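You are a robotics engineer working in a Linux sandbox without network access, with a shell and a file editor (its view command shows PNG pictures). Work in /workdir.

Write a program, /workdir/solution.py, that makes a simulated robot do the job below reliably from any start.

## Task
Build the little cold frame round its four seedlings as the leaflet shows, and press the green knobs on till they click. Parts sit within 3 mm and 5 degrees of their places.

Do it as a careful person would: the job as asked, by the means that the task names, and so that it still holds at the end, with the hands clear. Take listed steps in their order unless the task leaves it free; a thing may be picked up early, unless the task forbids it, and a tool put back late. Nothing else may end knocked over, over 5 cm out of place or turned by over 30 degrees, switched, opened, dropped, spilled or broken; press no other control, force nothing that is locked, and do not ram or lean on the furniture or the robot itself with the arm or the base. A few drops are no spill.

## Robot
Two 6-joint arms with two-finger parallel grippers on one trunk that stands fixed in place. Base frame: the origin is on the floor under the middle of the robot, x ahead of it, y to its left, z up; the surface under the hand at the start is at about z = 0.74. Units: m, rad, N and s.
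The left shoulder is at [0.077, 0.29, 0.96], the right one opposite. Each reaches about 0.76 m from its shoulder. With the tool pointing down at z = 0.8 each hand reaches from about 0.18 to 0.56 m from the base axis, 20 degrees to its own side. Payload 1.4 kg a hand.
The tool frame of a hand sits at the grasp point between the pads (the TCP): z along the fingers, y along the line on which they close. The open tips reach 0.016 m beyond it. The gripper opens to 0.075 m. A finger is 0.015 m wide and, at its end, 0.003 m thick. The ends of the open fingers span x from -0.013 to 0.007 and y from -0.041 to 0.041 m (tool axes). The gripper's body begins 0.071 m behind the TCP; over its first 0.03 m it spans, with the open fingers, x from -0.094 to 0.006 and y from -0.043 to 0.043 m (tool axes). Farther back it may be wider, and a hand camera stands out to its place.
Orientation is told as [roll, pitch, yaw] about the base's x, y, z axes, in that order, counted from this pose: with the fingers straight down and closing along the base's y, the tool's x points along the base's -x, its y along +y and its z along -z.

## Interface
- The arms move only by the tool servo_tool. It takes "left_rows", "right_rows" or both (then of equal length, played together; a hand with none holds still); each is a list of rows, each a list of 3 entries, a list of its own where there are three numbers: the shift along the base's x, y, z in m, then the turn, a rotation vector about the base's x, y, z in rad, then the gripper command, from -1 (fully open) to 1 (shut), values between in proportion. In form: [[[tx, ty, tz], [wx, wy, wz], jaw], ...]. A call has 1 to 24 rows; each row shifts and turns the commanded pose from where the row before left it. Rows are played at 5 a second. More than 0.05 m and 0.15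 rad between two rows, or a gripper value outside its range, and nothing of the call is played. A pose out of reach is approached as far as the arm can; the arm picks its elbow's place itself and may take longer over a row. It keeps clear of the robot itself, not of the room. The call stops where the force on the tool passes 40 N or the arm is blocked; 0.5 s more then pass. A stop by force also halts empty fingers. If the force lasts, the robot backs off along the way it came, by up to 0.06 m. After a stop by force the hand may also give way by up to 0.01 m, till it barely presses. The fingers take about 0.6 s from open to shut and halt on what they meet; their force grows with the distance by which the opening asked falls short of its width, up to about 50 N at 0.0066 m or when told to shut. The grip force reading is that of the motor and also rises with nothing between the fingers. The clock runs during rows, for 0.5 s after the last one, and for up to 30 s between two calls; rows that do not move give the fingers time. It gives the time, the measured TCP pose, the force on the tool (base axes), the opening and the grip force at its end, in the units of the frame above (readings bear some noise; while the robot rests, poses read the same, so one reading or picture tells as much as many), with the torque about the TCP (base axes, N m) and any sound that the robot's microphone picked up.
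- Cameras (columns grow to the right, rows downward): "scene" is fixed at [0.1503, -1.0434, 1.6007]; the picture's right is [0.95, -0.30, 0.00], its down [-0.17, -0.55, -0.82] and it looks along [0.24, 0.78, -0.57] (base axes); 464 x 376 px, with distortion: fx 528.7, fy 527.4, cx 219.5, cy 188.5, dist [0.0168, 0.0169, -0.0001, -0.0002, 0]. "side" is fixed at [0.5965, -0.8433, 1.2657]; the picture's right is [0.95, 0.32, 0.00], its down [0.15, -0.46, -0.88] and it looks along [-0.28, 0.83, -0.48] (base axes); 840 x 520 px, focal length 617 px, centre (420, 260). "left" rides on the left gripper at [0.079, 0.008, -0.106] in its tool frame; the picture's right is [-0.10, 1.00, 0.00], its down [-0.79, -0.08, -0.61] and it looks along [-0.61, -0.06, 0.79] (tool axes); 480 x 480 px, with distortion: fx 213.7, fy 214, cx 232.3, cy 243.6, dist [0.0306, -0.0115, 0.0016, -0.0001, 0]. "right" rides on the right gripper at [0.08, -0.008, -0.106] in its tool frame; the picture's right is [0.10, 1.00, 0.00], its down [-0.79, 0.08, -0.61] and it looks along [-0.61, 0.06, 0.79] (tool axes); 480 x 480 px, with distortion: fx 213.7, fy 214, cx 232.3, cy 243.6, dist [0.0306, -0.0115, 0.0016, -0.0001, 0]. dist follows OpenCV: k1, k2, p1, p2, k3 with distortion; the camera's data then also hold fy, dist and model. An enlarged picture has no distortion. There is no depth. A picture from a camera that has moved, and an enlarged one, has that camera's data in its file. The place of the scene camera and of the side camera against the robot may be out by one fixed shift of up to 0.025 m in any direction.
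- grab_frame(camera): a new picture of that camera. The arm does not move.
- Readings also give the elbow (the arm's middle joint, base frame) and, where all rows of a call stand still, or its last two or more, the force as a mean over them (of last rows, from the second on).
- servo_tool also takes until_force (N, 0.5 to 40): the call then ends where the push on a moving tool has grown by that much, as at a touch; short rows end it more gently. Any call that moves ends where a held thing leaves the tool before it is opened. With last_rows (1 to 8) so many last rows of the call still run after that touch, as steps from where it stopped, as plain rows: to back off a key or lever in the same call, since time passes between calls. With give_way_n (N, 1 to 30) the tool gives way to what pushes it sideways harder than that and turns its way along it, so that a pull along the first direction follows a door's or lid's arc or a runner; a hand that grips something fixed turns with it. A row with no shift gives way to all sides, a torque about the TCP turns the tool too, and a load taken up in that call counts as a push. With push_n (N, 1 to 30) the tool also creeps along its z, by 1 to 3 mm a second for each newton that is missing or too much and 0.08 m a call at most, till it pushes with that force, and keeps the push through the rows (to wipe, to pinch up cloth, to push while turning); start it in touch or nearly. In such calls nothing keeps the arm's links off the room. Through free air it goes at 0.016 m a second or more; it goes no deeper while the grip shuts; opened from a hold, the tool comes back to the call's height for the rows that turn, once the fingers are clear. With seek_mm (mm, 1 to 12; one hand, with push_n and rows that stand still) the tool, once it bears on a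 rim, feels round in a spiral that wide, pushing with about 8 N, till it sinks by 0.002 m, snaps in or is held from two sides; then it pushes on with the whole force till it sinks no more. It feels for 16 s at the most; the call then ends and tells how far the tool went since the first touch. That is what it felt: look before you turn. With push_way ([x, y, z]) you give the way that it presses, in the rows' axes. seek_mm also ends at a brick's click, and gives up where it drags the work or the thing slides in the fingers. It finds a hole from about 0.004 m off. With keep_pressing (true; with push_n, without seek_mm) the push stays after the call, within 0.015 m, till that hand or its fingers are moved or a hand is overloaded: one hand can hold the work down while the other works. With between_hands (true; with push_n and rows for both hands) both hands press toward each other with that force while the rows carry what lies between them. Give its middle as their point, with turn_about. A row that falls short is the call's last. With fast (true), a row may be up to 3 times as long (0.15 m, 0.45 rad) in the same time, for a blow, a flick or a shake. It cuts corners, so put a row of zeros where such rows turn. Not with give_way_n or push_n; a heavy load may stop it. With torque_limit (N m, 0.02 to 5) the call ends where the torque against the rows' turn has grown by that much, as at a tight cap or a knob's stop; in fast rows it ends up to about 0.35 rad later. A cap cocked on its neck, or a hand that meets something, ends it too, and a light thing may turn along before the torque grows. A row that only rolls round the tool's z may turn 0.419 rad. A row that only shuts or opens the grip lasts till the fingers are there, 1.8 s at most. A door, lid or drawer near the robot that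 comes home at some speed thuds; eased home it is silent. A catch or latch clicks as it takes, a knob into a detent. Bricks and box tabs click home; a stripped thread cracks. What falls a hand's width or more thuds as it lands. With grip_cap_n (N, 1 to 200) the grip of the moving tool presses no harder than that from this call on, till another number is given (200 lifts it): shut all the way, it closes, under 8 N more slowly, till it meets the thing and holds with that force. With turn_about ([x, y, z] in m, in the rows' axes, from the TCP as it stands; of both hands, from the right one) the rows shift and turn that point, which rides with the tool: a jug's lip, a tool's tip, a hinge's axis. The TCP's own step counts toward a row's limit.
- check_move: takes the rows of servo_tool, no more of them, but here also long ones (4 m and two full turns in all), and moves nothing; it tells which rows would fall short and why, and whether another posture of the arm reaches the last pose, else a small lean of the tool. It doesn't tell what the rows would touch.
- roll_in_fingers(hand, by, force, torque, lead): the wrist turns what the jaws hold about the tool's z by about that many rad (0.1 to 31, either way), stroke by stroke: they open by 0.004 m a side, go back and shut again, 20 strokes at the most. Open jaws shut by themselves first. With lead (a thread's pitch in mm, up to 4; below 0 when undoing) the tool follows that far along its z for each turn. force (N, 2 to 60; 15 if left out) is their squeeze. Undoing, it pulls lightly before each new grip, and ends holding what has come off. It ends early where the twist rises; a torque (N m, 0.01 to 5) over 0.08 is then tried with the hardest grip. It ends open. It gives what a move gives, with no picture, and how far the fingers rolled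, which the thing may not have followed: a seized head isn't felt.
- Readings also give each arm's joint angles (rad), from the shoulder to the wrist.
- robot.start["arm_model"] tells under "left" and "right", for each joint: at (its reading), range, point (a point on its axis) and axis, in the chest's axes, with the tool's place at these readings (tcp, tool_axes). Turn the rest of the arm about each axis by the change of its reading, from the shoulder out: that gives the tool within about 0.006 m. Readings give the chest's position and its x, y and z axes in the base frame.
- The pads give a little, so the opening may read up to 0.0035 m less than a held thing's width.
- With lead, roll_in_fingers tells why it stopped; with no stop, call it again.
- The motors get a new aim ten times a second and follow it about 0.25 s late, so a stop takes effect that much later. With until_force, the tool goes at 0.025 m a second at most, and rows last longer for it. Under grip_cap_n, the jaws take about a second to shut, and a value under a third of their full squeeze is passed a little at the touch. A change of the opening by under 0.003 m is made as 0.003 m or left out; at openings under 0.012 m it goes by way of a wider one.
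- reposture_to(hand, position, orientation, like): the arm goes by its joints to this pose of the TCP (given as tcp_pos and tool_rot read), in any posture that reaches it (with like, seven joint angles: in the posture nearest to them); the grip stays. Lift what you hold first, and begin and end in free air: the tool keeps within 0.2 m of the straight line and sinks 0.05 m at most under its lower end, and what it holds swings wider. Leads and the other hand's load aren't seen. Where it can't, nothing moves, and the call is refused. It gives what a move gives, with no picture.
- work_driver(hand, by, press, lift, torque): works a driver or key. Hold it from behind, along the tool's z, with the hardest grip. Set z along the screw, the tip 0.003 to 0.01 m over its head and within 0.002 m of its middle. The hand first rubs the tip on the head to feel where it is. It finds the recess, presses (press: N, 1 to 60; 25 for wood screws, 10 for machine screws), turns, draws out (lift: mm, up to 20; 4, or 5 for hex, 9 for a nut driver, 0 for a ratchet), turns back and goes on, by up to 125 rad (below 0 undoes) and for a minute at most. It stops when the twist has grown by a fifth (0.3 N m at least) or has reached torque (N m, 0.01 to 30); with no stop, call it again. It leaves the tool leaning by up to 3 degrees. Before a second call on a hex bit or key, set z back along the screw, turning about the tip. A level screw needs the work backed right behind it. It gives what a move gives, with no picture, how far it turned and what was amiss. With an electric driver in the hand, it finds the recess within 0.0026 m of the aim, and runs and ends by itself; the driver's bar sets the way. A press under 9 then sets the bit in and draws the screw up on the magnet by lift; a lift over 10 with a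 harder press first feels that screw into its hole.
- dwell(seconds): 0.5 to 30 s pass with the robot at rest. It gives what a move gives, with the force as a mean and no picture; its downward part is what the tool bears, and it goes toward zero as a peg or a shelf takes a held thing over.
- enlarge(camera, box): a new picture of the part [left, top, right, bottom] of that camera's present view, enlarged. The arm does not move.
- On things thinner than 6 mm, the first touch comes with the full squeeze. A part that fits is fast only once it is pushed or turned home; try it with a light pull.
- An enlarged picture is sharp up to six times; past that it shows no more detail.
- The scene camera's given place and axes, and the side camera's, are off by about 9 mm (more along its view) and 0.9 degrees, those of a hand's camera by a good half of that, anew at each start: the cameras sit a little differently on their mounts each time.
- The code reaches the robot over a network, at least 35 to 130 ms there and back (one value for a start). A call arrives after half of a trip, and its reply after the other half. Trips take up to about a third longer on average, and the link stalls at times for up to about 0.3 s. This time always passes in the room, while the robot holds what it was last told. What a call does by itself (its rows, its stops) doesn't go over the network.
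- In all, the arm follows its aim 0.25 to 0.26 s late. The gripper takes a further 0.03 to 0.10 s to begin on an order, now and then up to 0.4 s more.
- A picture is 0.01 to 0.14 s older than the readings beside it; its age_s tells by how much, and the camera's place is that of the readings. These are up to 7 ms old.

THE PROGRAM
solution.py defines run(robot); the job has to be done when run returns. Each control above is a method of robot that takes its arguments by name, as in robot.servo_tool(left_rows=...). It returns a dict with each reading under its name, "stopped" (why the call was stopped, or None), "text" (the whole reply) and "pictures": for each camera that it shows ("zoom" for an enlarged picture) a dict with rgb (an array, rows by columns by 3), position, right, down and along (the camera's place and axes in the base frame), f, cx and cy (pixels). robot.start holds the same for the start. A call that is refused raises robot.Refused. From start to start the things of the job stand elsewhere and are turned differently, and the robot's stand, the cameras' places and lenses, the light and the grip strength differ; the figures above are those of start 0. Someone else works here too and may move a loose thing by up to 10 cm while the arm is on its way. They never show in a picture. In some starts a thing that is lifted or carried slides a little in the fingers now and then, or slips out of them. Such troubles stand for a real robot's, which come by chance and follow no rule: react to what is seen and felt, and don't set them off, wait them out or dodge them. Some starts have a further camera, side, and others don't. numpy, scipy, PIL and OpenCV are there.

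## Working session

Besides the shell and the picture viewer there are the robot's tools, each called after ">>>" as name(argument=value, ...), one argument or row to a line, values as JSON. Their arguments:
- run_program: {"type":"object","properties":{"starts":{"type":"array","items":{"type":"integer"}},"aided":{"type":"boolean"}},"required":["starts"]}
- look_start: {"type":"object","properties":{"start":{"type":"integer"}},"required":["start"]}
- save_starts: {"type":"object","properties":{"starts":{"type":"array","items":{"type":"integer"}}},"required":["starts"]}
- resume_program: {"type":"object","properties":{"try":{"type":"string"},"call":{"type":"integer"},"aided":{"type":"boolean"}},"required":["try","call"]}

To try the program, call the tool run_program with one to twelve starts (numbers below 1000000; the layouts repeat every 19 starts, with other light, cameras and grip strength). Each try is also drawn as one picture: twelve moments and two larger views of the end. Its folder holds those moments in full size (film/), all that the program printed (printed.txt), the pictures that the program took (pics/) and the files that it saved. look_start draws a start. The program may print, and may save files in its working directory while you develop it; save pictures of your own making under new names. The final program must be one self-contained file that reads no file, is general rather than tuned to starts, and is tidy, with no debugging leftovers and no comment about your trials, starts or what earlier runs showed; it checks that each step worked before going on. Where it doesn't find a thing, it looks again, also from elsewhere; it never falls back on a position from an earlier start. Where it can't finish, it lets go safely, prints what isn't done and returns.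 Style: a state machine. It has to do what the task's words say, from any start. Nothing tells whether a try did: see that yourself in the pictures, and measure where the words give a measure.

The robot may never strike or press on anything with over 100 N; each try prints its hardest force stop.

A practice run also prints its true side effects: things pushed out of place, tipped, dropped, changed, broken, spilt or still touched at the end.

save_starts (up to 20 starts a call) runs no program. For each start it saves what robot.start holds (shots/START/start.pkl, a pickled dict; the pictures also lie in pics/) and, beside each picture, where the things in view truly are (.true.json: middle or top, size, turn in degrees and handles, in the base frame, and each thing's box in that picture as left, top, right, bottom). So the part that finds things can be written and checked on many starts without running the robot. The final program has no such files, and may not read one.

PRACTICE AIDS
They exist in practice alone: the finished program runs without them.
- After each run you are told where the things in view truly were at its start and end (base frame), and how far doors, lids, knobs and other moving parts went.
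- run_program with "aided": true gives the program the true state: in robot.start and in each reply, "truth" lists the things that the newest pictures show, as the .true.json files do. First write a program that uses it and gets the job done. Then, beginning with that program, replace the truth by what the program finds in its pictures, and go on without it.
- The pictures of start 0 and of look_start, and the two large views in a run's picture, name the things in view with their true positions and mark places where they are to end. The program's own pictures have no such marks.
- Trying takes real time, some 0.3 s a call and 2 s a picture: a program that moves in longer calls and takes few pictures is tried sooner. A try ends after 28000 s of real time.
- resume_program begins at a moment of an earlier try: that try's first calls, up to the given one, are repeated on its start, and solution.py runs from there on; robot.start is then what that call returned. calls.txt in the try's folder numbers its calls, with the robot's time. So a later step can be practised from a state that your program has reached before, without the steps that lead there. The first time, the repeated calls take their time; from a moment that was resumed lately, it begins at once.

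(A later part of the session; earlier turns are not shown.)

```bash
cd /workdir; cat src/f_plan.py
```

```text
from e_bench import *

# ----------------------------------------------------------------------------
# How each kind of part is held, where it goes, and which grasp suits a move.
# ----------------------------------------------------------------------------

class Handling:
    """How a kind of part is held and put in; given in millimetres, degrees and newtons.

    styles: (height on the part, offset along it, lean of the hand, depth toward the finger tips, cost).
    Each style is tried from a number of bearings. entry: how far above its seat the part first meets it.
    """

    def __init__(self, kind, width, styles, bearings, lift, hover=0, entry=0, home=3.5, squeeze=200, floor=-100, posts=()):
        height, along, tilt, depth, costs = np.array(styles, float).T
        grasps = shift(along * MM, 0, height * MM) @ turn('y', -tilt * DEG) @ DOWN @ shift(2 * MM, 0, -depth * MM)
        sunk = floor * MM - carry(grasps, FINGER.skin)[..., 2].min(1)
        grasps = shift(z=sunk.clip(0, None)) @ grasps
        around = [Thing(kind, shift(z=1.0))] + [Thing('post', shift(x * MM, 0, 1.0)) for x in posts]
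        free = clearance([Thing('palm', shift(z=1.0) @ grasps, shape=PALM)], around) > 6 * MM
        free &= clearance([Thing('finger', shift(z=1.0) @ grasps, shape=FINGER)], around[1:]) > 3 * MM
        self.grasps = turn('z', np.arange(bearings) * 2 * np.pi / bearings) @ grasps[free, None]
        self.costs = (costs + (abs(tilt - 15) / 35) ** 2)[free, None]
        self.width, self.lift, self.hover, self.entry, self.home = np.array([width, lift, hover, entry, home]) * MM
        self.squeeze = squeeze
        self.turns = range(0, bearings, max(1, round(SHAPES[kind].symmetry / (2 * np.pi) * bearings)))


def styles(heights, offsets, tilts, depths, price=0.0):
    """Every combination; the first height, offset and depth are the best ones."""
    return [(h, a, t, d, 0.3 * (h != heights[0]) + price * abs(a) + 1.0 * (d != depths[0]))
            for h, a, t, d in itertools.product(heights, offsets, tilts, depths)]


TILTS = (-15, 0, 10, 20, 30, 40, 50, 60)
HANDLING = {
    'base': Handling('base', 21, styles([-6], [-42, 42], TILTS, [13]), 2, lift=40, floor=-8),
    'pot': Handling('pot', 46, styles([42], [0], TILTS[1:], [2]) + [(43, -short, 64, 11, 1 + short / 3) for short in (0, 4, 7, 10)], 24,
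                    lift=60, hover=80, entry=WELL_DEPTH, squeeze=10),
    'post': Handling('post', 22, styles([76, 58], [0], TILTS, [0]), 4, lift=55, hover=60, entry=TENON),
    'short pane': Handling('short pane', 4, styles([82, 64], [0, -20, 20, 35], TILTS, [0], 0.015), 2,
                           lift=35, hover=125, entry=POST_HEIGHT, posts=(-65, 65)),
    'long pane': Handling('long pane', 4, styles([82, 64], [0, -25, 25, -50, 50], TILTS, [0], 0.015), 2,
                          lift=35, hover=125, entry=POST_HEIGHT, posts=(-95, 95)),
    'frame': Handling('frame', 26, styles([5], [0, -15], TILTS, [13], 0.03), 2, lift=40, hover=40, entry=PEG_TOP - POST_HEIGHT, floor=1.5),
    'knob': Handling('knob', 22, styles([16], [0], TILTS[1:], [4]), 24, lift=70, hover=35, entry=11.5, home=7, floor=3),
    'lid': Handling('lid', 20, styles([25], [0], TILTS[1:], [3]), 24, lift=55, hover=40, entry=5.7, home=2.5, floor=8)}
HANDLING['frame'].grasps = turn('z', 90 * DEG) @ HANDLING['frame'].grasps


def seat_at(x, y, z, yaw=0):
    return shift(x * MM, y * MM, z * MM) @ turn('z', yaw * DEG)


# The leaflet's steps in their order, each with its seats on the base.
SEATS = {'pot': [seat_at(x, y, -WELL_DEPTH) for x, y in WELLS],
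         'post': [seat_at(x, y, 0, 180 + 90 * k) for k, (x, y) in enumerate(CORNERS)],
         'short pane': [seat_at(x, 0, 0, 90) for x in (-95, 95)],
         'long pane': [seat_at(0, y, 0) for y in (-65, 65)],
         'frame': [seat_at(0, 0, POST_HEIGHT)],
         'knob': [seat_at(x, y, POST_HEIGHT + FRAME_HEIGHT) for x, y in CORNERS],
         'lid': [seat_at(x, 0, POST_HEIGHT + LEDGE) for x in (-44.5, 44.5)]}


def rate(arm, tools, rise, opening, obstacles=None):
    """What it costs to bring the hand straight down to each of the tool poses; infinite where it can't be done."""
    heights = shift(z=np.array([0, rise / 2, rise + 0.005]))
    joints, slack = arm.posture(heights @ tools[..., None, :, :])
    slack = slack.min(-1)
    costs = np.where(slack > 0.03, 0.08 / slack.clip(0.03, None), np.inf)
    if obstacles is not None and np.isfinite(costs).any():
        parts = arm.parts(joints[slack > 0.03].reshape(-1, 6), opening)
        fingers, rest = [clearance(group, obstacles).reshape(-1, 3).min(1) for group in (parts[:2], parts[2:3] + parts[4:])]
        tight = ramp(fingers, 8 * MM, 0) + 2 * ramp(rest, 25 * MM, 0)
        costs[slack > 0.03] += np.where((fingers > 1 * MM) & (rest > 5 * MM), tight, np.inf)
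    return costs


class Seat(Node):
    """A place for a part. The part comes down from hover and first meets it at entry; both are heights above it."""

    def __init__(self, offset, parent, hover, entry):
        super().__init__(offset, parent)
        self.hover, self.entry, self.part = hover, entry, None


Move = collections.namedtuple('Move', 'arm thing grasp seat')
PICK_GAP, RELEASE_GAP = 8 * MM, 3 * MM
RELAY, OUT_OF_REACH = 9.0, 40.0


def standing(pose):
    """The pose without the little lean that a part has in its holder."""
    return upright(pose, pose[2, 3]) if lean(pose) < 8 * DEG else pose


def pairing_costs(picks, places):
    """For each part and seat the cost of the best grasp for both, or of a relay between two grasps."""
    direct = (picks[..., None, :, :, :] + places).min((-1, -2, -3))
    apart = picks.min((-1, -2, -3)).clip(None, OUT_OF_REACH)[..., None] + places.min((-1, -2, -3)).clip(None, OUT_OF_REACH)
    return np.minimum(direct, apart + RELAY)


def cheapest_pairing(costs):
    """The least sum over the last two axes (parts and seats) when each part gets a seat of its own."""
    parts, seats = costs.shape[-2:]
    if parts > seats:
        return cheapest_pairing(np.swapaxes(costs, -1, -2))
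    return np.min([costs[..., range(parts), order].sum(-1) for order in itertools.permutations(range(seats), parts)], axis=0)


class Planner(Bench):
    def __init__(self, robot):
        super().__init__(robot)
        self.seats, self.homes = {}, {}

    def lay_out_seats(self):
        self.seats = {kind: [Seat(offset, self.base, HANDLING[kind].hover, HANDLING[kind].entry) for offset in offsets]
                      for kind, offsets in SEATS.items()}

    def free_seats(self, kind):
        return [seat for seat in self.seats[kind] if seat.part is None]

    def loose(self, kind):
        return [thing for thing in self.all(kind) if all(seat.part is not thing for seat in self.seats[kind])]

    def fixtures(self, without):
        return [thing for thing in self.things if thing is not without] + [STAND]

    def pick_costs(self, kind, poses, obstacles=None):
        """Costs by arm, style and bearing, on the last three axes."""
        handling = HANDLING[kind]
        tools = poses[..., None, None, :, :] @ handling.grasps
        costs = [rate(arm, tools, handling.lift, handling.width + 2 * PICK_GAP, obstacles) for arm in self.arms]
        return np.stack(costs, -3) + handling.costs

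    def place_costs(self, kind, poses, hover, obstacles=None):
        """Costs by arm, style and bearing, with the part turned the best of the ways that look alike."""
        handling = HANDLING[kind]
        tools = poses[..., None, None, :, :] @ handling.grasps
        costs = np.stack([rate(arm, tools, hover, handling.width + 2 * RELEASE_GAP, obstacles) for arm in self.arms], -3)
        return np.min([np.roll(costs, k, -1) for k in handling.turns], axis=0)

    def taken(self, seat, thing):
        return any(other is not thing and norm((other.pose - seat.pose)[:3, 3]) < 0.025 for other in self.all(thing.kind))

    def move_of(self, thing, seat, costs):
        arm, style, bearing = np.unravel_index(costs.argmin(), costs.shape)
        return Move(self.arms[arm], thing, HANDLING[thing.kind].grasps[style, bearing], seat)

    def stops(self, thing):
        """Places where the thing can be put down on its way."""
        handling = HANDLING[thing.kind]
        if thing.kind == 'post':
            holes = [(seat.offset, self.base) for seat in self.free_seats('post')]
            holes += [(seat_at(0, y, BOARD), rack) for rack in self.all('post rack') for y in POST_HOLES]
            stops = [Seat(offset @ turn('z', k * 90 * DEG), parent, handling.hover, handling.entry)
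                     for offset, parent in holes for k in range(4)]
            return [stop for stop in stops if not self.taken(stop, thing)]
        if 'pane' in thing.kind:
            stops = [Seat(seat_at(0, y, SLOT_FLOOR), rack, handling.hover, (SLOT_TOP - SLOT_FLOOR) * MM)
                     for rack in self.all('pane rack') for y in PANE_SLOTS]
            stops += [Seat(seat.offset, self.base, seat.hover, seat.entry) for seat in self.free_seats(thing.kind)]
            panes = [pane for pane in self.all('short pane') + self.all('long pane') if pane is not thing]
            return [stop for stop in stops if all(norm((pane.pose - stop.pose)[:3, 3]) > 0.025 for pane in panes)]
        x, y, yaw = grid(np.arange(0.27, 0.6, 0.03), np.arange(-0.36, 0.45, 0.03), (0, np.pi / 2)[:1 + bool(thing.shape.symmetry)]).T
        poses = shift(x, y, TABLE) @ turn('z', yaw)
        roomy = clearance([Thing(thing.kind, poses)], self.fixtures(thing), table=False) > 0.02
        return [Seat(pose, None, handling.lift, 0.0) for pose in poses[roomy]]

    def plan_relay(self, thing, picks, places):
        """A move to a stop from which another grasp or the other arm gets the thing to a seat."""
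        stops = self.stops(thing)
        if not stops:
            return None
        poses, hover = np.array([stop.pose for stop in stops]), stops[0].hover

        def legs(chosen, obstacles):
            first = picks + self.place_costs(thing.kind, poses[chosen], hover, obstacles)
            second = self.pick_costs(thing.kind, poses[chosen], obstacles) + places
            return first, first.min((1, 2, 3)) + second.min((1, 2, 3))

        likely = np.argsort(legs(slice(None), None)[1])[:12]
        first, totals = legs(likely, self.fixtures(thing))
        best = totals.argmin()
        return self.move_of(thing, stops[likely[best]], first[best]) if np.isfinite(totals[best]) else None

    def plan_move(self, kind):
        """The move that leaves the rest of the step easiest: near parts and hard seats go first, relays before all."""
        things, seats = self.loose(kind), self.free_seats(kind)
        staying = [other for other in self.fixtures(None) if other not in things]
        later = pairing_costs(self.pick_costs(kind, np.array([standing(thing.pose) for thing in things]), staying),
                              self.place_costs(kind, np.array([seat.pose for seat in seats]), seats[0].hover, staying))
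        options = []
        for (i, thing), (j, seat) in itertools.product(enumerate(things), enumerate(seats)):
            if not self.taken(seat, thing):
                rest = np.delete(np.delete(later, i, 0), j, 1)
                total = 0.7 * later[i, j] + (cheapest_pairing(rest) if rest.size else 0)
                options.append((total + 8 * thing.pose[0, 3] - 0.3 * later[:, j].min(), i, j))
        for _, i, j in sorted(options):
            obstacles = self.fixtures(things[i])
            picks = self.pick_costs(kind, standing(things[i].pose), obstacles)
            places = self.place_costs(kind, seats[j].pose, seats[j].hover, obstacles)
            if (picks + places).min() < RELAY:
                return self.move_of(things[i], seats[j], picks + places)
            move = np.isfinite(picks.min() + places.min()) and self.plan_relay(things[i], picks, places)
            if move:
                return move
        raise Trouble(f'no grasp gets a {kind} to its place')

    def slides(self, thing):
        """Poses to which the base or the rack can be slid, not far from where it stood, and what each costs."""
        home = self.homes.setdefault(thing, thing.pose)
        places = np.vstack([[0, 0, 0], ring(0.015, 0, count=6), ring(0.03, 0), ring(0.043, 0)])
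        poses = (shift(*places.T)[:, None] @ home @ turn('z', np.array([0, -9, 9, -17, 17, -25, 25]) * DEG)).reshape(-1, 4, 4)
        poses = np.concatenate([thing.pose[None], poses])
        steps = step_between(thing.pose, poses)
        group = self.riders(thing)
        others = [other for other in self.things if other not in group]
        room = np.min([clearance([Thing(part.kind, stepped(thing.pose, share * steps) @ inverse(thing.pose) @ part.pose)
                                  for part in group], others, table=False) for share in (0.5, 1.0)], axis=0)
        costs = 2 + norm(steps[:, :3]) / 0.03 + norm(steps[:, 3:]) / 0.4 + 0.4 * (0.005 - room).clip(0, None) / MM
        costs[0] = 0
        return poses, costs

    def plan_slide(self, kind):
        """A move that slides the empty base or the pane rack, if that brings parts or seats into easy reach."""
        rack, = self.all('pane rack')
        base_is_empty = len(self.riders(self.base)) == 1
        if not base_is_empty and 'pane' not in kind:
            return None
        racks, efforts = self.slides(rack)
        bases, base_costs = self.slides(self.base) if base_is_empty else (self.base.pose[None], np.zeros(1))
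        efforts = efforts + base_costs[:, None]
        for step in ('post', 'short pane', 'long pane', 'frame'):
            things, seats = self.loose(step), self.free_seats(step)
            if things and seats:
                sources = [racks @ thing.offset if thing.parent is rack else thing.pose[None] for thing in things]
                picks = self.pick_costs(step, np.stack(np.broadcast_arrays(*sources), 1))
                places = self.place_costs(step, bases[:, None] @ [seat.offset for seat in seats], seats[0].hover)
                efforts = efforts + cheapest_pairing(np.array([pairing_costs(picks, place) for place in places]))
        to_base, to_rack = np.unravel_index(efforts.argmin(), efforts.shape)
        if base_is_empty and to_base:
            handles, goal = [self.base], bases[to_base] @ inverse(self.base.pose)
        elif 'pane' in kind and to_rack:
            handles, goal = self.riders(rack)[1:], racks[to_rack] @ inverse(rack.pose)
        else:
            return None
        costs = [self.pick_costs(handle.kind, standing(handle.pose), self.fixtures(handle))
                 + self.pick_costs(handle.kind, goal @ standing(handle.pose)) for handle in handles]
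        best = int(np.argmin([cost.min() for cost in costs]))
        if not np.isfinite(costs[best].min()):
            return None
        return self.move_of(handles[best], Seat(goal @ standing(handles[best].pose), None, None, None), costs[best])
```

```bash
cd /workdir; cat src/e_bench.py src/d_arm.py
```

```text
from d_arm import *

# ----------------------------------------------------------------------------
# The bench: both arms, the things on the table, and ways to look at them.
# ----------------------------------------------------------------------------

PARKED = np.array([-0.5, 0.0, 1.55, 1.4, np.pi / 2, -0.5])
UNSEEN = Thing('unseen', np.eye(4), shape=Shape([
    block((170, 900), 800, (740, 890)),
    np.vstack([block((520, 900), 800, [740] * 2), block((670, 900), 800, [1000] * 2)])], spacing=400))
FINGER_TIPS = np.array([[0.004, OPEN / 2, 0.012], [0.004, -OPEN / 2, 0.012]])
HAND_DOUBT = spread(1.5, 1.5, 1.0, 0.3, 0.3, 0.3, about=shift(0.05, 0, -0.1))

# For each kind that stands on the table: how many there are, and the least score of a match.
STOCK = {'leaflet': (1, 0.6), 'base': (1, 0.6), 'frame': (1, 0.7), 'post rack': (1, 0.55), 'pane rack': (1, 0.5),
         'lid': (2, 0.72), 'pot': (4, 0.55), 'knob': (4, 0.3)}


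def holder_doubt(thing):
    """How a thing may stand otherwise in its holder, or on the table if it has none."""
    if thing.parent is None:
        return spread(4, 4, 0.5, 0.2, 0.2, 3 * bool(thing.shape.symmetry))
    return spread(2.5, 0.4, 0.3, 2, 0.2, 0.4) if 'pane' in thing.kind else spread(0.7, 0.7, 0.4, 0.4, 0.4, 1.5)


class Trouble(Exception):
    """A step did not work."""


class Bench:
    def __init__(self, robot):
        self.arms = [Arm(robot, 'left'), Arm(robot, 'right')]
        self.things = [UNSEEN]
        self.base = None

    def all(self, kind):
        return [thing for thing in self.things if thing.kind == kind]

    def riders(self, node):
        return [thing for thing in self.things if thing.rides_on(node)]

    def other(self, arm):
        return self.arms[arm is self.arms[0]]

    def obstacles(self, arm):
        return [thing for thing in self.things if thing is not arm.held] + [STAND] + self.other(arm).parts()

    # Getting about.

    def travel(self, arm, joints):
        legs = arm.route(joints, self.obstacles(arm))
        if legs is None and self.park(self.other(arm)):
            legs = arm.route(joints, self.obstacles(arm))
        if legs is None:
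            raise Trouble(f'the {arm.name} arm finds no clear way')
        stop = arm.swing(legs)
        if stop:
            raise Trouble(f'the {arm.name} arm was stopped on its way: {stop}')

    def park(self, arm):
        """Takes the arm out of the way if it can. Tells whether it moved."""
        legs = abs(arm.joints - PARKED).max() > 0.15 and arm.route(PARKED, self.obstacles(arm))
        return bool(legs) and not arm.swing(legs)

    def make_way(self, arm, postures):
        if arm.room(postures, self.other(arm).parts(), table=False).min() < 0.03:
            self.park(self.other(arm))

    def tour(self, arm, postures):
        """Takes the arm to each of the postures, always to the nearest one next."""
        left = list(postures)
        while left:
            self.travel(arm, left.pop(int(np.argmin(norm(np.array(left) - arm.joints)))))
            yield

    # Looking.

    def look(self, arm, points=None, margin=12):
        """A view from the arm's camera, enlarged to the points."""
        parts = arm.parts()[:3] + self.other(arm).parts()
        screens = [carry(part.pose, solid) for part in parts for solid in part.shape.solids[:2 if part is parts[2] else None]]
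        view = View(arm.snap(points, margin), arm.mount, arm.hand, screens, arm.table_colour)
        if points is None and arm.table_colour is None:
            view.measure_table()
            arm.table_colour = view.table_colour
        return view

    def first_clear(self, arm, postures, costs, points=None):
        """The cheapest of the postures in which the arm has room, and from which the other arm leaves the points in view."""
        order = np.argsort(costs)[:np.isfinite(costs).sum()]
        screens = [] if points is None else self.other(arm).parts()[2:]
        for first in range(0, min(len(order), 1500), 20):
            batch = order[first:first + 20]
            for k in batch[arm.room(postures[batch], self.obstacles(arm)) > 0.025]:
                eye = arm.cameras(postures[k])[:3, 3]
                if sum(screen.hides(points, eye).mean() for screen in screens) < 0.15:
                    return k
        raise Trouble(f'the {arm.name} arm finds no place to look from')

    def cover(self, arm, points, count):
        """Postures that together show the points from near by, each from several places."""
        postures = arm.postures[arm.frames(arm.postures)[3][:, 2, 3] > 0.98]
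        shown, distance = arm.in_sight(postures, points)
        eyes, chosen = arm.cameras(postures)[:, :3, 3], []
        steepness = (eyes[:, 2:] - points[:, 2]) / distance
        worth, need = shown * ramp(distance, 0.8, 0.5) * ramp(steepness, 0.45, 0.8), np.ones(len(points))
        for _ in range(count):
            fresh = np.all([norm(eyes - eyes[k]) > 0.1 for k in chosen], axis=0)
            chosen.append(self.first_clear(arm, postures, -(worth @ need) * fresh))
            need *= 1 - 0.6 * worth[chosen[-1]]
        return postures[chosen]

    def watch(self, arm, points, elevation=50 * DEG, across=None):
        """Takes the arm to where it sees the points well, obliquely to the direction across."""
        postures = np.vstack([arm.joints, arm.postures])
        shown, distance = arm.in_sight(postures, points)
        sights = unit(arm.cameras(postures)[:, :3, 3] - points.mean(0))
        costs = 20 * (1 - shown.mean(1)) + distance.mean(1).clip(0.22, None) / 0.08 + 0.3 * norm(postures - arm.joints)
        costs += ((np.arcsin(sights[:, 2]) - elevation) / (15 * DEG)) ** 2
        if across is not None:
            costs += 10 * (abs(unit(sights[:, :2]) @ unit(across[:2])) - 0.4) ** 2
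        costs[0] -= 1.0
        best = self.first_clear(arm, postures, costs, points)
        if best:
            self.travel(arm, postures[best])

    def nearer_arm(self, point):
        return self.arms[int(point[1] < 0)]

    # Calibration.

    def sight_fingers(self, arm):
        """Where the tips of the open fingers are in the camera's frame."""
        arm.grip(OPEN)
        view = View(arm.snap(carry(arm.hand.pose, block((-10, 7), 42, (-15, 16)) * MM), 12), arm.mount, arm.hand)
        fingers = [Thing('finger', pose, arm.hand, FINGER) for pose in finger_poses(OPEN)]
        for size in (1.0, 0.3):
            shares = fit({view: size * spread(3, 3, 3, 0.5, 0.5, 0.5)}, fingers, [view])
        return carry(inverse(view.offset), FINGER_TIPS) if shares.min() > 0.5 else None

    def sight_base(self, view):
        """The base's pose as a view from an arm that is not yet calibrated has it, or None."""
        found = search(SHAPES['base'], [view], level=TABLE + BOARD * MM, count=1)[0][0]
        for yaw in (0, 90, 12, -12, 45, -45):
            base = Thing('base', found @ turn('z', yaw * DEG))
            ray = unit((inverse(base.pose) @ view.pose)[:3, 3])
            if fit({base: np.c_[spread(8, 8, 8, 3, 3, 4), np.r_[0.03 * ray, 0, 0, 0]]}, [base], [view]) > 0.75:
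                fit({base: spread(5, 5, 5, 2, 2, 2)}, [base], [view])
                return base.pose
        return None

    def varied_postures(self, arm, count):
        """Postures that show the whole base and differ as much as they can."""
        shown, distance = arm.in_sight(arm.postures, self.base.corners())
        steep = arm.cameras(arm.postures)[:, 2, 3] - TABLE > 0.55 * distance.mean(1)
        postures = arm.postures[shown.all(1) & steep & (distance.mean(1) < 0.5)]
        apart, chosen = norm(postures - postures.mean(0)), []
        for _ in range(count):
            chosen.append(postures[self.first_clear(arm, postures, -apart)])
            apart = np.min([norm((postures - joints) * (2, 2, 2, 2, 2, 0.7)) for joints in chosen], axis=0)
        return chosen

    def calibrate(self, sightings, tips):
        """Finds the arms' errors and the base's place. Gives the misfit of each sighting.

        sightings: (arm, read joints, the base in the camera); tips: for each arm, its finger tips in the camera.
        """
        def unpack(values):
            errors = dict(zip(self.arms, values[3:].reshape(2, -1) * ERROR_SIZES))
            return shift(*values[:2], TABLE + BOARD * MM) @ turn('z', values[2]), errors

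        def misfits(values):
            base, errors = unpack(values)
            poses = [arm.tool_at(joints, errors[arm]) @ arm.mount_at(errors[arm]) @ seen for arm, joints, seen in sightings]
            of_base = untwist(inverse(base) @ np.array(poses)) / ([0.8 * MM] * 3 + [0.15 * DEG] * 3)
            of_tips = [(carry(arm.mount_at(errors[arm]), seen) - FINGER_TIPS) / (0.2 * MM) for arm, seen in tips.items()]
            return np.r_[of_base.ravel(), np.ravel(of_tips), values[3:]]

        start = np.r_[self.base.pose[:2, 3], heading(self.base.pose), np.ravel([arm.errors / ERROR_SIZES for arm in self.arms])]
        solution = least_squares(misfits, start, loss='soft_l1', f_scale=2.5, x_scale='jac')
        self.base.offset, errors = unpack(solution.x)
        for arm in self.arms:
            arm.errors = errors[arm]
            arm.renew_hand()
        return norm(solution.fun[:6 * len(sightings)].reshape(-1, 6))

    # Finding things.

    def spot(self, kind, views, area=WORK_AREA):
        """Adds the things of the kind that the views show and that are missing from the known ones."""
        count, least = STOCK[kind]
        for pose, score in search(SHAPES[kind], views, area, TABLE + BOARD * MM * (kind == 'base'), count + 2):
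            known = self.all(kind)
            if score > least and len(known) < count and all(norm((pose - thing.pose)[:2, 3]) > 0.025 for thing in known):
                thing = Thing(kind, pose)
                fit({thing: spread(6, 6, yaw=4 * bool(thing.shape.symmetry))}, [thing], views, self.things)
                self.things.append(thing)

    def face_post(self, post, views):
        """Turns the post so that its grooves are where the views show them. Gives the share that matches."""
        trials = [Thing('post', post.offset @ turn('z', k * 90 * DEG), post.parent) for k in range(4)]
        others = [thing for thing in self.things if thing is not post]
        shares = [fit({trial: spread(2, 2, 0.7, 0.3, 0.3, 2)}, [trial], views, others)[0] for trial in trials]
        post.offset = trials[np.argmax(shares)].offset
        return max(shares)

    def fit_rack(self, rack, views, size):
        """Fits the rack with what stands in it. Gives the share of the rack that matches."""
        fit({rack: size * spread(4, 4, 0.5, yaw=2)}, [rack], views, self.things)
        return fit({rack: spread(2, 2, 0.5, yaw=1)}, [rack], views, self.things)[0]

    def fill_rack(self, rack):
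        """Looks at a rack from near by and adds the parts that stand in it."""
        if rack.kind == 'post rack':
            parts = [Thing('post', shift(0, y * MM, BOARD * MM), rack) for y in POST_HOLES]
        else:
            parts = [Thing('long pane' if y > 0 else 'short pane', shift(0, y * MM, SLOT_FLOOR * MM), rack) for y in PANE_SLOTS]
        self.things += parts
        points = np.vstack([part.corners() for part in parts + [rack]])
        arm = self.nearer_arm(points.mean(0))
        self.watch(arm, points[::max(1, len(points) // 30)], 60 * DEG)
        view = self.look(arm, points, 30)
        self.fit_rack(rack, [view], 2.0)
        for part in parts:
            if part.kind == 'post':
                share = self.face_post(part, [view])
            else:
                share = fit({part: holder_doubt(part)}, [part], [view], self.things)[0]
            if share < 0.25:
                self.things.remove(part)
from c_vision import *

# ----------------------------------------------------------------------------
# The arms: kinematics, solids and motion.
# ----------------------------------------------------------------------------

UPPER_ARM, FOREARM, WRIST, ELBOW_BEND = 0.264, 0.2522, 0.0739, 0.2402
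FINGER_TIP = shift(0.044, 0, 0.1664)
LOWER = np.array([-2.583, -1.536, 0.035, -1.536, 0.035, -2.059])
UPPER = np.array([3.019, 2.059, 3.054, 1.536, 3.107, 2.059])
DOWN = turn('y', np.pi)
SHOULDER = shift(z=0.96)
OPEN = 0.075

FINGER_SECTIONS = [((-8, 7), 3, 16), ((-23, 8), 5, -2), ((-40, 10), 8, -20), ((-58, 11), 14, -35),
                   ((-92, 13), 18, -49), ((-92, 13), 18, -62)]
FINGER = Shape([np.vstack([grid(x, (0, y), [z]) for x, y, z in pair]) for pair in zip(FINGER_SECTIONS, FINGER_SECTIONS[1:])],
               [line((5.95, 2.88, 13), (5.9, 5.6, -2), ANY, 1), line((3, 0, 14.2), (-4, 0, 14.2), ANY, 1),
                line((-7.14, 0, 12), (-17.8, 0, 0), ANY, 1), line((4.55, 1.2, 16), (4.55, 1.9, 16), ANY, 0.15)], spacing=7)
FINGER.opaque = Shape([block(1, 1, (-61, -60))])
PALM = Shape([block((-94, 12), 48, (-95, -53)), drum((-190, 31), (-95, 31), x=-44), block((-14, 70), 12, (-112, -100)),
              carry(shift(79, 0, -106) @ turn('y', -0.66), block(12, 20, 12))], spacing=14)
LINKS = [Shape([block(40, 40, (-40, 300))], spacing=40), Shape([block(42, 36, (-30, 280))], spacing=25),
         Shape([block((-92, 36), 36, (-30, 108))], spacing=20)]


def chain(side, joints):
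    """Poses of the upper arm, the forearm, the wrist and the tool. The side is 1 on the right and -1 on the left."""
    q = np.moveaxis(joints, -1, 0)
    upper = shift(0.06, -0.3 * side) @ SHOULDER @ turn('z', side * q[0]) @ shift(0.02) @ turn('y', q[1])
    fore = upper @ shift(z=UPPER_ARM) @ turn('y', q[2] - ELBOW_BEND)
    wrist = fore @ shift(z=FOREARM) @ turn('y', q[3] + ELBOW_BEND)
    return upper, fore, wrist, wrist @ shift(z=WRIST) @ turn('x', side * (q[4] - np.pi / 2)) @ turn('z', side * q[5]) @ FINGER_TIP


def solve(side, tool):
    """Joint angles for a pose of the tool, and by how much the arm could stretch farther."""
    hand = inverse(shift(0.06, -0.3 * side) @ SHOULDER) @ tool @ inverse(FINGER_TIP)
    swing = np.arctan2(hand[..., 1, 3], hand[..., 0, 3])
    hand = turn('z', -swing) @ hand
    sway, pitch = -np.arcsin(hand[..., 1, 2].clip(-1, 1)), np.arctan2(hand[..., 0, 2], hand[..., 2, 2]) % (2 * np.pi)
    roll = heading(turn('x', -sway) @ turn('y', -pitch) @ hand)
    out, up = hand[..., 0, 3] - 0.02 - WRIST * np.sin(pitch), hand[..., 2, 3] - WRIST * np.cos(pitch)
    span = np.hypot(out, up)
    elbow = np.arccos(((span ** 2 - UPPER_ARM ** 2 - FOREARM ** 2) / (2 * UPPER_ARM * FOREARM)).clip(-1, 1))
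    lift = np.arctan2(out, up) - np.arctan2(FOREARM * np.sin(elbow), UPPER_ARM + FOREARM * np.cos(elbow))
    joints = [side * swing, lift, elbow + ELBOW_BEND, pitch - lift - elbow - ELBOW_BEND, side * sway + np.pi / 2, side * roll]
    return np.stack(joints, -1), UPPER_ARM + FOREARM - span


def hand_pose(point, bearing, tilt):
    """The tool at the point, leaning from the vertical so that the fingers point toward the bearing."""
    return shift(*np.moveaxis(np.asarray(point), -1, 0)) @ turn('z', bearing) @ turn('y', -tilt) @ DOWN


def finger_poses(opening):
    return shift(y=opening / 2), shift(y=-opening / 2) @ np.diag([1.0, -1.0, 1.0, 1.0])


STAND = Thing('stand', np.eye(4), shape=Shape([block((-170, 167), 440, (810, 862)), block((-75, 0), 40, (860, 1600)),
                                               block((10, 110), (250, 350), (860, 1000)),
                                               block((10, 110), (-350, -250), (860, 1000))], spacing=200))

# What the readings leave out: joint offsets, the joints' give under the hand's weight, the seat of the
# camera, and the seat of the arm.
OFFSETS, GIVE, CAMERA_SEAT, ARM_SEAT = slice(0, 6), slice(6, 10), slice(10, 16), slice(16, 21)
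ERROR_SIZES = np.array([0.02, 0.02, 0.02, 0.035, 0.025, 0.035] + [0.02] * 4 + [0.005] * 3 + [0.008] * 3
                       + [0.005, 0.003, 0.01, 0.01, 0.01])


def levers(side, joints):
    """How far the hand's weight hangs out from each of the four joints that bear it."""
    upper, fore, wrist, tool = chain(side, joints)
    weight = (tool @ shift(-0.04, 0, -0.1))[..., :3, 3]
    pivots = [(upper, 1), (fore, 1), (wrist, 1), (wrist @ shift(z=WRIST), 0)]
    return np.stack([np.cross(pose[..., :3, axis], weight - pose[..., :3, 3])[..., 2] * (-1 if axis else -side)
                     for pose, axis in pivots], -1)


class Arm:
    """One arm. Joints and poses are the true ones, as far as the calibration knows, unless named as read.

    The hand is a node at the tool, made anew after each move; views and the held thing ride on it.
    """

    def __init__(self, robot, name):
        self.robot, self.name, self.side = robot, name, 1 if name == 'right' else -1
        self.reading, self.errors = robot.start, np.zeros(len(ERROR_SIZES))
        self.lens = {key: robot.start['pictures'][name][key] for key in ('f', 'cx', 'cy')}
        self.size = robot.start['pictures'][name]['rgb'].shape[0]
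        self.given_mount = inverse(chain(self.side, self.read_joints())[3]) @ camera_pose(robot.start['pictures'][name])
        self.opening, self.table_colour, self.held, self.clicked = self.read('width'), None, None, False
        self.postures = self.sample_postures()
        self.renew_hand()

    def read(self, key):
        return self.reading[f'{self.name}_{key}']

    def read_joints(self):
        return np.delete(self.read('joint angles'), 2)

    def bend(self, joints, errors):
        sag = levers(self.side, joints) * errors[GIVE]
        return errors[OFFSETS] + np.insert(sag, [0, 4], 0, axis=-1)

    @staticmethod
    def seat(errors):
        return SHOULDER @ twist([*errors[ARM_SEAT], 0]) @ inverse(SHOULDER)

    def tool_at(self, read_joints, errors):
        return self.seat(errors) @ chain(self.side, read_joints + self.bend(read_joints, errors))[3]

    def mount_at(self, errors):
        return self.given_mount @ twist(errors[CAMERA_SEAT])

    @property
    def joints(self):
        return self.read_joints() + self.bend(self.read_joints(), self.errors)

    @property
    def mount(self):
        return self.mount_at(self.errors)

    def renew_hand(self):
        self.hand = Node(self.frames(self.joints)[3])
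        if self.held:
            self.held.parent = self.hand

    def frames(self, joints):
        return [self.seat(self.errors) @ pose for pose in chain(self.side, joints)]

    def as_read(self, joints):
        return joints - self.bend(joints - self.errors[OFFSETS], self.errors)

    def slack(self, joints):
        """The least angle left to a joint's stop or to the stretched elbow."""
        aim = self.as_read(joints)
        return np.minimum(np.minimum(aim - LOWER, UPPER - aim).min(-1), (aim[..., 2] - ELBOW_BEND) / 2 - 0.05)

    def posture(self, tool):
        """Joints for a pose of the tool, and their slack, which is below 0 where the pose is out of reach."""
        joints, spare = solve(self.side, inverse(self.seat(self.errors)) @ tool)
        return joints, np.where(spare > 0, self.slack(joints), spare - 0.1)

    def sample_postures(self):
        """A stock of postures over the table to choose viewpoints from."""
        draw = np.random.default_rng(0).uniform((-1.2, 0.18, 0.83, -2.1, -0.3, -0.6), (1.4, 0.6, 1.16, 2.1, 0.9, 0.6), (40000, 6))
        swing, radius, height, bearing, tilt, sway = draw.T
        swing = swing * self.side
        points = np.stack([0.06 + radius * np.cos(swing), radius * np.sin(swing) - 0.3 * self.side, height], 1)
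        joints, slack = self.posture(hand_pose(points, swing + bearing, tilt) @ turn('x', sway))
        return joints[(slack > 0.12) & (points[:, 0] > 0.22) & (abs(points[:, 1]) < 0.5)]

    def cameras(self, postures):
        return self.frames(postures)[3] @ self.mount

    def in_sight(self, postures, points):
        """For each posture and point: whether the camera has it clear of the fingers, and how far away it is."""
        cameras = self.cameras(postures)
        pixels = project(self.lens, cameras, points)[0] / self.size
        limit = np.clip(0.42 + 0.9 * (abs(pixels[..., 0] - 0.5) - 0.15), 0.42, 0.6)
        shown = (abs(pixels[..., 0] - 0.5) < 0.46) & (pixels[..., 1] > 0.04) & (pixels[..., 1] < limit)
        return shown, norm(points - cameras[:, None, :3, 3])

    def parts(self, joints=None, opening=None):
        """The fingers, the palm and the links, as things."""
        *links, tool = self.frames(self.joints if joints is None else joints)
        fingers = finger_poses(max(self.read('width'), self.opening) if opening is None else opening)
        return ([Thing('finger', tool @ pose, shape=FINGER) for pose in fingers] + [Thing('palm', tool, shape=PALM)]
                + [Thing('link', pose, shape=shape) for pose, shape in zip(links, LINKS)])

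    def call(self, control, **arguments):
        self.reading = getattr(self.robot, control)(**arguments)
        self.clicked |= any(word in str(self.reading.get('heard')) for word in ('snap', 'click'))
        self.renew_hand()
        return self.reading

    def play(self, steps, speed=1.0, **options):
        """Plays steps of the commanded pose. Tells why the arm stopped, if it did."""
        jaw = float(np.clip(1 - 2 * self.opening / OPEN, -1, 1))
        rows = []
        for step in steps:
            count = int(max(norm(step[:3]) / 0.049, norm(step[3:]) / 0.147) / speed) + 1
            rows += [[(step[:3] / count).tolist(), (step[3:] / count).tolist(), jaw]] * count
        for first in range(0, len(rows), 24):
            stop = self.call('servo_tool', **{f'{self.name}_rows': rows[first:first + 24]}, **options)['stopped']
            if stop:
                return stop
        return None

    def steps_through(self, postures):
        poses = chain(self.side, self.as_read(np.vstack([self.joints, postures])))[3]
        return step_between(poses[:-1], poses[1:])

    def swing(self, legs):
        """Straight moves of the joints from posture to posture, with a short rest between them."""
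        stations, postures = [self.joints, *legs], []
        for start, end in zip(stations, stations[1:]):
            path = np.linspace(start, end, 200)
            steps = self.steps_through(path)[1:]
            rows = np.cumsum(np.maximum(norm(steps[:, :3]) / 0.044, norm(steps[:, 3:]) / 0.132))
            cuts = np.searchsorted(rows, np.linspace(0, rows[-1], int(rows[-1]) + 2)[1:-1])
            postures += [*path[cuts + 1], end, end]
        return self.play(self.steps_through(postures[:-1]))

    def glide(self, steps, **options):
        """Straight moves of the hand; each step counts from where it is now."""
        return self.play(self.steps_through(self.posture(stepped(self.frames(self.joints)[3], steps))[0]), 0.6, **options)

    def bring(self, tool, **options):
        """Takes the hand to a pose near by, sideways before downward, and nudges it till the readings show it there."""
        step = step_between(self.hand.pose, tool)
        goal = stepped(self.frames(self.joints)[3], step)
        stop = self.glide([step * (1, 1, 0, 1, 1, 1), step] if step[2] < -0.01 else [step], **options)
        for _ in range(3):
            step = step_between(self.hand.pose, goal)
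            if stop or norm(step * (1, 1, 0.3, 0.06, 0.06, 0.06)) < 0.7 * MM:
                break
            stop = self.glide([step * (0.7, 0.7, 0.4, 0.7, 0.7, 0.7)], **options)
        return stop

    def rise(self, height, **options):
        return self.glide([[0, 0, height, 0, 0, 0]], **options)

    def rest(self, **options):
        return self.play(np.zeros((1, 6)), **options)

    def push(self, force, rows, **options):
        return self.play(np.zeros((rows, 6)), push_n=force, push_way=[0, 0, -1], **options)

    def snap(self, points, margin):
        """A picture without distortion from the hand's camera, enlarged to the points and a margin in pixels."""
        low, high = np.zeros(2), np.full(2, float(self.size))
        if points is not None:
            pixels = project(self.lens, self.hand.pose @ self.mount, points)[0].clip(0, self.size)
            half = np.clip(np.ptp(pixels, axis=0).max() / 2 + margin, 50, self.size / 2)
            middle = np.clip((pixels.min(0) + pixels.max(0)) / 2, half, self.size - half)
            low, high = middle - half, middle + half
        return self.robot.enlarge(camera=self.name, box=[int(v) for v in (*low, *high)])['pictures']['zoom']

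    def grip(self, opening, **options):
        self.opening = opening
        self.rest(**options)

    def room(self, joints, obstacles, table=True):
        """How far the hand, the wrist, the forearm and the held thing keep from the obstacles."""
        parts = self.parts(joints)
        if self.held:
            parts.append(Thing(self.held.kind, parts[2].pose @ self.held.offset))
        return clearance(parts[:3] + parts[4:], obstacles, table)

    def route(self, goal, obstacles, margin=0.015):
        """The shortest chain of straight joint moves to the goal that keeps clear, or None."""
        ends, weights = np.stack([self.joints, goal]), np.array([3, 3, 2, 1.3, 1, 0.7])
        tight = self.room(ends, obstacles)

        def clear(path):
            away = norm(self.frames(path)[3][:, None, :3, 3] - self.frames(ends)[3][:, :3, 3])
            needed = np.minimum((tight - 0.002 + 0.15 * away).min(1), margin)
            level = self.held is None or lean(self.frames(path)[3] @ self.held.offset) < max(25 * DEG, lean(self.held.pose) + 0.1)
            return (self.room(path, obstacles) >= needed) & level

        def passable(start, end):
            count = int(norm((end - start) * weights) / 0.1) + 3
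            path = np.linspace(start, end, count)
            return all(clear(path[k::4]).all() for k in (2, 0, 1, 3) if k < count)

        if passable(*ends):
            return [goal]
        random = np.random.default_rng(0)
        for scatter in (0.06, 0.15, 0.3):
            blend = random.uniform(-0.3, 1.3, (150, 1)).clip(0, 1)
            nodes = ends[0] + blend * (ends[1] - ends[0]) + random.normal(0, scatter, (150, 6)) / weights * 2
            nodes[:, 1:3] -= random.uniform(0, 0.25 + scatter, (150, 2)) * (1, 0.5)
            nodes = nodes[self.slack(nodes) > 0.02]
            nodes = np.vstack([ends, nodes[clear(nodes)][:60]])
            lengths, checked = norm((nodes[:, None] - nodes) * weights) + 0.5, {(0, 1): False}
            lengths[0, 1] = np.inf
            while len(checked) < 150:
                before = dijkstra(lengths, indices=0, return_predecessors=True)[1]
                order = [1]
                while order[0] > 0:
                    order.insert(0, before[order[0]])
                if order[0] < 0:
                    break
                for leg in zip(order, order[1:]):
                    if leg not in checked:
                        checked[leg] = passable(*nodes[list(leg)])
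                    if not checked[leg]:
                        lengths[leg] = np.inf
                        break
                else:
                    return list(nodes[order[1:]])
        return None
```

```bash
cd /workdir; cat src/c_vision.py src/a_geometry.py
```

```text
from b_shapes import *

# ----------------------------------------------------------------------------
# Vision: a colour search finds things, an edge fit measures them.
# ----------------------------------------------------------------------------

WORK_AREA = (0.18, 0.84, -0.6, 0.68)
CELL = 4 * MM


def camera_pose(picture):
    pose = shift(*picture['position'])
    pose[:3, :3] = Rotation.from_matrix(np.transpose([picture[k] for k in ('right', 'down', 'along')])).as_matrix()
    return pose


def project(picture, pose, points):
    """Pixels and depths of points in the world, for a camera at the pose."""
    seen = carry(inverse(pose), points)
    depth = np.maximum(seen[..., 2], 0.005)
    return seen[..., :2] / depth[..., None] * picture['f'] + (picture['cx'], picture['cy']), depth


def lookup(image, pixels):
    flat = pixels.reshape(len(pixels), -1, 2).astype(np.float32)
    values = cv2.remap(image, flat, None, cv2.INTER_LINEAR, borderMode=cv2.BORDER_REPLICATE)
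    return values.reshape(pixels.shape[:-1] + image.shape[2:])


def ramp(values, low, high):
    return np.clip((values - low) / (high - low), 0, 1)


class View(Node):
    """A picture, its camera's pose, and the part of it that the robot's solids (screens) leave clear."""

    def __init__(self, picture, mount, hand=None, screens=(), table_colour=None):
        super().__init__(mount, hand)
        self.picture, self.table_colour = picture, table_colour
        self.rgb = picture['rgb'].astype(np.float32)
        self.maps = None
        self.clear = np.zeros(self.rgb.shape[:2], np.float32)
        self.clear[3:-3, 3:-3] = 1
        for corners in screens:
            pixels, depth = self.project(corners)
            if depth.max() > 0.02:
                cv2.fillConvexPoly(self.clear, cv2.convexHull(pixels.astype(np.int32)), 0)
        self.clear = cv2.erode(self.clear, np.ones((5, 5), np.uint8))

    def project(self, points):
        return project(self.picture, self.pose, points)

    def colours(self):
        """Warmth, greenness and brightness."""
        red, green, blue = np.moveaxis(np.log(cv2.GaussianBlur(self.rgb, (0, 0), 0.9) + 6), 2, 0)
        return np.dstack([red - blue, green - (red + blue) / 2, (red + green + blue) / 3])

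    def measure_table(self):
        pixels = self.project(grid(np.arange(0.25, 0.7, 0.01), np.arange(-0.45, 0.5, 0.01), [TABLE]))[0]
        colours = lookup(self.colours(), pixels)[lookup(self.clear, pixels) > 0.5]
        wood = colours[colours[:, 0] > np.percentile(colours[:, 0], 70) - 0.15]
        self.table_colour = np.median(wood, 0)

    def colour_map(self, name):
        if self.maps is None:
            warm, green, light = np.moveaxis(self.colours() - self.table_colour.astype(np.float32), 2, 0)
            cold, plant = ramp(warm, -0.1, -0.3), ramp(green, 0.13, 0.25)
            self.maps = {'pale': cold * (1 - plant) * ramp(light, -0.8, -0.4), 'dark': ramp(light, -0.25, -0.6),
                         'pine': ramp(green, 0.02, 0.055) * ramp(warm, -0.3, -0.12) * ramp(light, -0.4, -0.1) * (1 - plant),
                         'knob': plant * ramp(warm, -0.2, -0.4), 'leaf': plant * ramp(warm, -0.4, -0.2)}
        return self.maps[name]


def search(shape, views, area=WORK_AREA, level=TABLE, count=4):
    """Upright poses at which the shape's colour marks match the views, the best first, with their scores."""
    pad = int(max(norm(points[:, :2]).max() for _, _, points in shape.marks) / CELL) + 2
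    xs, ys = [np.arange(low - pad * CELL, high + pad * CELL, CELL) for low, high in (area[:2], area[2:])]
    plane = np.dstack([*np.meshgrid(xs, ys, indexing='ij'), np.zeros((len(xs), len(ys)))])
    layers = {}
    for name, z in {(name, z) for name, _, points in shape.marks for z in points[:, 2]}:
        total, weight = 0.0, 1e-3
        for view in views:
            pixels, depth = view.project(plane + (0, 0, level + z))
            trust = lookup(view.clear, pixels) * (0.4 / np.maximum(depth, 0.2)).astype(np.float32)
            total, weight = total + trust * lookup(view.colour_map(name), pixels), weight + trust
        layers[name, z] = total / weight
    yaws = np.arange(0, shape.symmetry, 6 * DEG) if shape.symmetry else [0.0]
    scores = np.zeros((len(yaws), len(xs) - 2 * pad, len(ys) - 2 * pad), np.float32)
    for score, yaw in zip(scores, yaws):
        for name, weight, points in shape.marks:
            for (i, j), z in zip(np.round(carry(turn('z', yaw), points)[:, :2] / CELL).astype(int) + pad, points[:, 2]):
                score += layers[name, z][i:i + score.shape[0], j:j + score.shape[1]] * (weight / len(points))
    scores /= sum(weight for _, weight, _ in shape.marks if weight > 0)
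    found, apart = [], int(min(shape.radius, 0.04) / CELL) + 1
    for _ in range(count):
        k, i, j = np.unravel_index(scores.argmax(), scores.shape)
        found.append((shift(xs[i + pad], ys[j + pad], level) @ turn('z', yaws[k]), float(scores[k, i, j])))
        scores[:, max(i - apart, 0):i + apart, max(j - apart, 0):j + apart] = -1
    return found


def spread(x=0.0, y=0.0, z=0.0, roll=0.0, pitch=0.0, yaw=0.0, about=None):
    """How far a pose may be off (mm and degrees), along and about the axes of a frame in the thing."""
    sizes = np.array([x * MM, y * MM, z * MM, roll * DEG, pitch * DEG, yaw * DEG])
    axes, pivot = (np.eye(3), np.zeros(3)) if about is None else (about[:3, :3], about[:3, 3])
    columns = np.block([[axes, np.cross(pivot, axes.T).T], [np.zeros((3, 3)), axes]])
    return (columns * sizes)[:, sizes > 0]


def visible_edges(thing, view, others):
    """The thing's edge samples that nothing hides in the view."""
    eye = view.pose[:3, 3]
    own_eye = carry(inverse(thing.pose), eye[None])[0]
    edges = thing.shape.edges_from(own_eye)
    edges = edges[~thing.shape.opaque.hides(edges[:, :3], own_eye, -0.25 * MM)]
    places = carry(thing.pose, edges[:, :3])
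    shown = lookup(view.clear, view.project(places)[0]) > 0.5
    rays = unit(places - eye)
    for other in others:
        centre = other.middle() - eye
        near = shown & (norm(np.cross(rays, centre)) < other.shape.radius + 0.002)
        if other is not thing and near.any():
            shown[near] = ~other.hides(places[near] - 0.002 * rays[near], eye)
    return edges[shown]


class Probe:
    """The edges that a view shows across a thing's edge samples, and how a change of pose moves the samples."""

    def __init__(self, thing, view, edges):
        local = inverse(view.pose) @ thing.pose
        points, along = carry(local, edges[:, :3]), edges[:, 3:6] @ local[:3, :3].T
        depth, focal = np.maximum(points[:, 2:], 0.005), view.picture['f']
        flat = points[:, :2] / depth
        self.tangent = unit(along[:, :2] - flat * along[:, 2:])
        self.normal = self.tangent[:, ::-1] * (1, -1)
        self.pixels = flat * focal + (view.picture['cx'], view.picture['cy'])
        self.pull = np.hstack([self.normal, -(self.normal * flat).sum(1, keepdims=True)]) * focal / depth
        self.thing, self.view, self.points, self.tints = thing, view, points, edges[:, 6:]

    def jacobian(self, node):
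        local = inverse(node.pose) @ self.view.pose
        pull = self.pull @ local[:3, :3].T * (self.thing.rides_on(node) - self.view.rides_on(node))
        return np.hstack([pull, np.cross(carry(local, self.points), pull)])

    def scan(self, half):
        """Offsets (pixels) of the edges within half a width, and their strengths from 0 to 1."""
        offsets = np.arange(-half - 1, half + 1.01, 0.5)
        across = self.pixels[:, None] + offsets[:, None] * self.normal[:, None]
        profile = sum(lookup(self.view.rgb, across + k * self.tangent[:, None]) for k in (-1.5, -0.5, 0.5, 1.5)) / 4
        slope = profile[:, 2:] - profile[:, :-2]
        size = norm(slope) * (np.einsum('nkc,nc->nk', slope, self.tints) >= 0)
        size = cv2.GaussianBlur(size, (5, 1), 1.0)
        before, middle, after = size[:, :-2], size[:, 1:-1], size[:, 2:]
        peak = (middle > before) & (middle >= after)
        exact = offsets[2:-2] + peak * 0.25 * (before - after) / np.minimum(before - 2 * middle + after, -1e-6)
        contrast = middle / (profile[:, 2:-2].mean(2) + 40)
        return exact, peak * ramp(contrast, 0.015, 0.1)


def attract(jacobian, trust, offsets, strengths, start, steps, widths):
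    """Draws each of the trial steps toward the nearest edges. Gives the best one, and how well each sample lies on an edge."""
    rows, middle = np.arange(len(jacobian)), (offsets.shape[1] - 1) / 2
    pairs = (jacobian[:, :, None] * jacobian[:, None]).reshape(len(rows), -1)
    for width in widths:
        bell = np.exp(-0.5 * (np.arange(-int(6 * width), int(6 * width) + 1) / (2 * width)) ** 2)[None]
        pull, aim = [cv2.filter2D(table, -1, bell, borderType=cv2.BORDER_CONSTANT)
                     for table in (strengths.astype(float), strengths * offsets)]
        for _ in range(3):
            bins = np.round(2 * steps @ jacobian.T + middle).astype(int).clip(0, offsets.shape[1] - 1)
            support = pull[rows, bins].clip(1e-6, None)
            weights = support / (support + 0.3) * trust / (0.35 * width) ** 2
            normal = (weights @ pairs).reshape(len(steps), len(start), -1) + np.eye(len(start))
            slope = (weights * aim[rows, bins] / support) @ jacobian - start
            steps = np.linalg.solve(normal, slope[..., None])[..., 0]
    best = (support.clip(0, 1) @ trust - 0.08 * norm(steps + start) ** 2).argmax()
    return steps[best], support[best].clip(0, 1)


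def fit(freedoms, things, views, others=()):
    """Moves nodes within their freedoms till the things' edges match the views. Gives each thing's matching share."""
    owners = np.repeat(range(len(freedoms)), [freedom.shape[1] for freedom in freedoms.values()])
    amounts, random = np.zeros(len(owners)), np.random.default_rng(0)
    for boldness, count in ((1.0, 100), (0.2, 20), (0.0, 1)):
        seen = [(thing, view, visible_edges(thing, view, others)) for thing in things for view in views]
        probes = [Probe(*sighting) for sighting in seen if len(sighting[2]) >= 8]
        if not probes:
            return np.zeros(len(things))
        jacobian = np.block([[probe.jacobian(node) @ freedom for node, freedom in freedoms.items()] for probe in probes])
        sizes = np.array([len(probe.pixels) for probe in probes])
        doubt = min(boldness * np.percentile(norm(jacobian), 80), 25.0)
        offsets, strengths = [np.vstack(part) for part in zip(*[probe.scan(int(2.5 * doubt) + 4) for probe in probes])]
        trust, step = np.repeat(20 / np.maximum(sizes, 60), sizes), 0 * amounts
        widths = np.geomspace(max(doubt / 4, 1.0), 1.0 if boldness else 0.7, 3)
        for owner in range(len(freedoms) if boldness else 1):
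            steps = np.where(owners == owner, random.normal(0, 1.1 * boldness, (count, len(owners))), step)
            steps[0] = step
            step, support = attract(jacobian, trust, offsets, strengths, amounts, steps, widths)
        for owner, (node, freedom) in enumerate(freedoms.items()):
            node.offset = node.offset @ twist(freedom @ step[owners == owner])
        amounts += step
    sampled = np.repeat([things.index(probe.thing) for probe in probes], sizes)
    return np.bincount(sampled, support, len(things)) / np.bincount(sampled, None, len(things)).clip(40, None)
import collections
import itertools

import cv2
import numpy as np
from scipy.optimize import least_squares
from scipy.sparse.csgraph import dijkstra
from scipy.spatial import ConvexHull
from scipy.spatial.transform import Rotation

# ----------------------------------------------------------------------------
# Poses: 4 x 4 matrices, single or stacked. Lengths are in metres.
# ----------------------------------------------------------------------------

MM = 0.001
DEG = np.pi / 180
TABLE = 0.74


def shift(x=0.0, y=0.0, z=0.0):
    offset = np.stack(np.broadcast_arrays(x, y, z), -1)
    pose = np.tile(np.eye(4), offset.shape[:-1] + (1, 1))
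    pose[..., :3, 3] = offset
    return pose


def turn(axis, angle):
    i, j = {'x': (1, 2), 'y': (2, 0), 'z': (0, 1)}[axis]
    pose = np.tile(np.eye(4), np.shape(angle) + (1, 1))
    pose[..., i, i] = pose[..., j, j] = np.cos(angle)
    pose[..., j, i] = np.sin(angle)
    pose[..., i, j] = -np.sin(angle)
    return pose


def twist(step):
    """The pose that six numbers give: a shift and a rotation vector."""
    step = np.array(step, float)
    pose = shift(step[..., 0], step[..., 1], step[..., 2])
    pose[..., :3, :3] = Rotation.from_rotvec(step[..., 3:]).as_matrix()
    return pose


def untwist(pose):
    return np.concatenate([pose[..., :3, 3], Rotation.from_matrix(pose[..., :3, :3]).as_rotvec()], -1)


def inverse(pose):
    return np.linalg.inv(pose)


def carry(pose, points):
    return points @ np.swapaxes(pose[..., :3, :3], -1, -2) + pose[..., None, :3, 3]


def step_between(start, end):
    """Shift and rotation vector, both in the world's axes, from one pose to another."""
    step = untwist(end @ inverse(start))
    step[..., :3] = end[..., :3, 3] - start[..., :3, 3]
    return step


def stepped(pose, step):
    moved = twist(step)
    moved[..., :3, :3] = moved[..., :3, :3] @ pose[..., :3, :3]
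    moved[..., :3, 3] += pose[..., :3, 3]
    return moved


def norm(vectors):
    return np.linalg.norm(vectors, axis=-1)


def unit(vectors):
    return vectors / (norm(vectors)[..., None] + 1e-12)


def heading(pose):
    return np.arctan2(pose[..., 1, 0], pose[..., 0, 0])


def lean(pose):
    return np.arccos(np.clip(pose[..., 2, 2], -1, 1))


def upright(pose, height):
    return shift(pose[0, 3], pose[1, 3], height) @ turn('z', heading(pose))


def grid(*axes):
    return np.array(list(itertools.product(*axes)), float)
```

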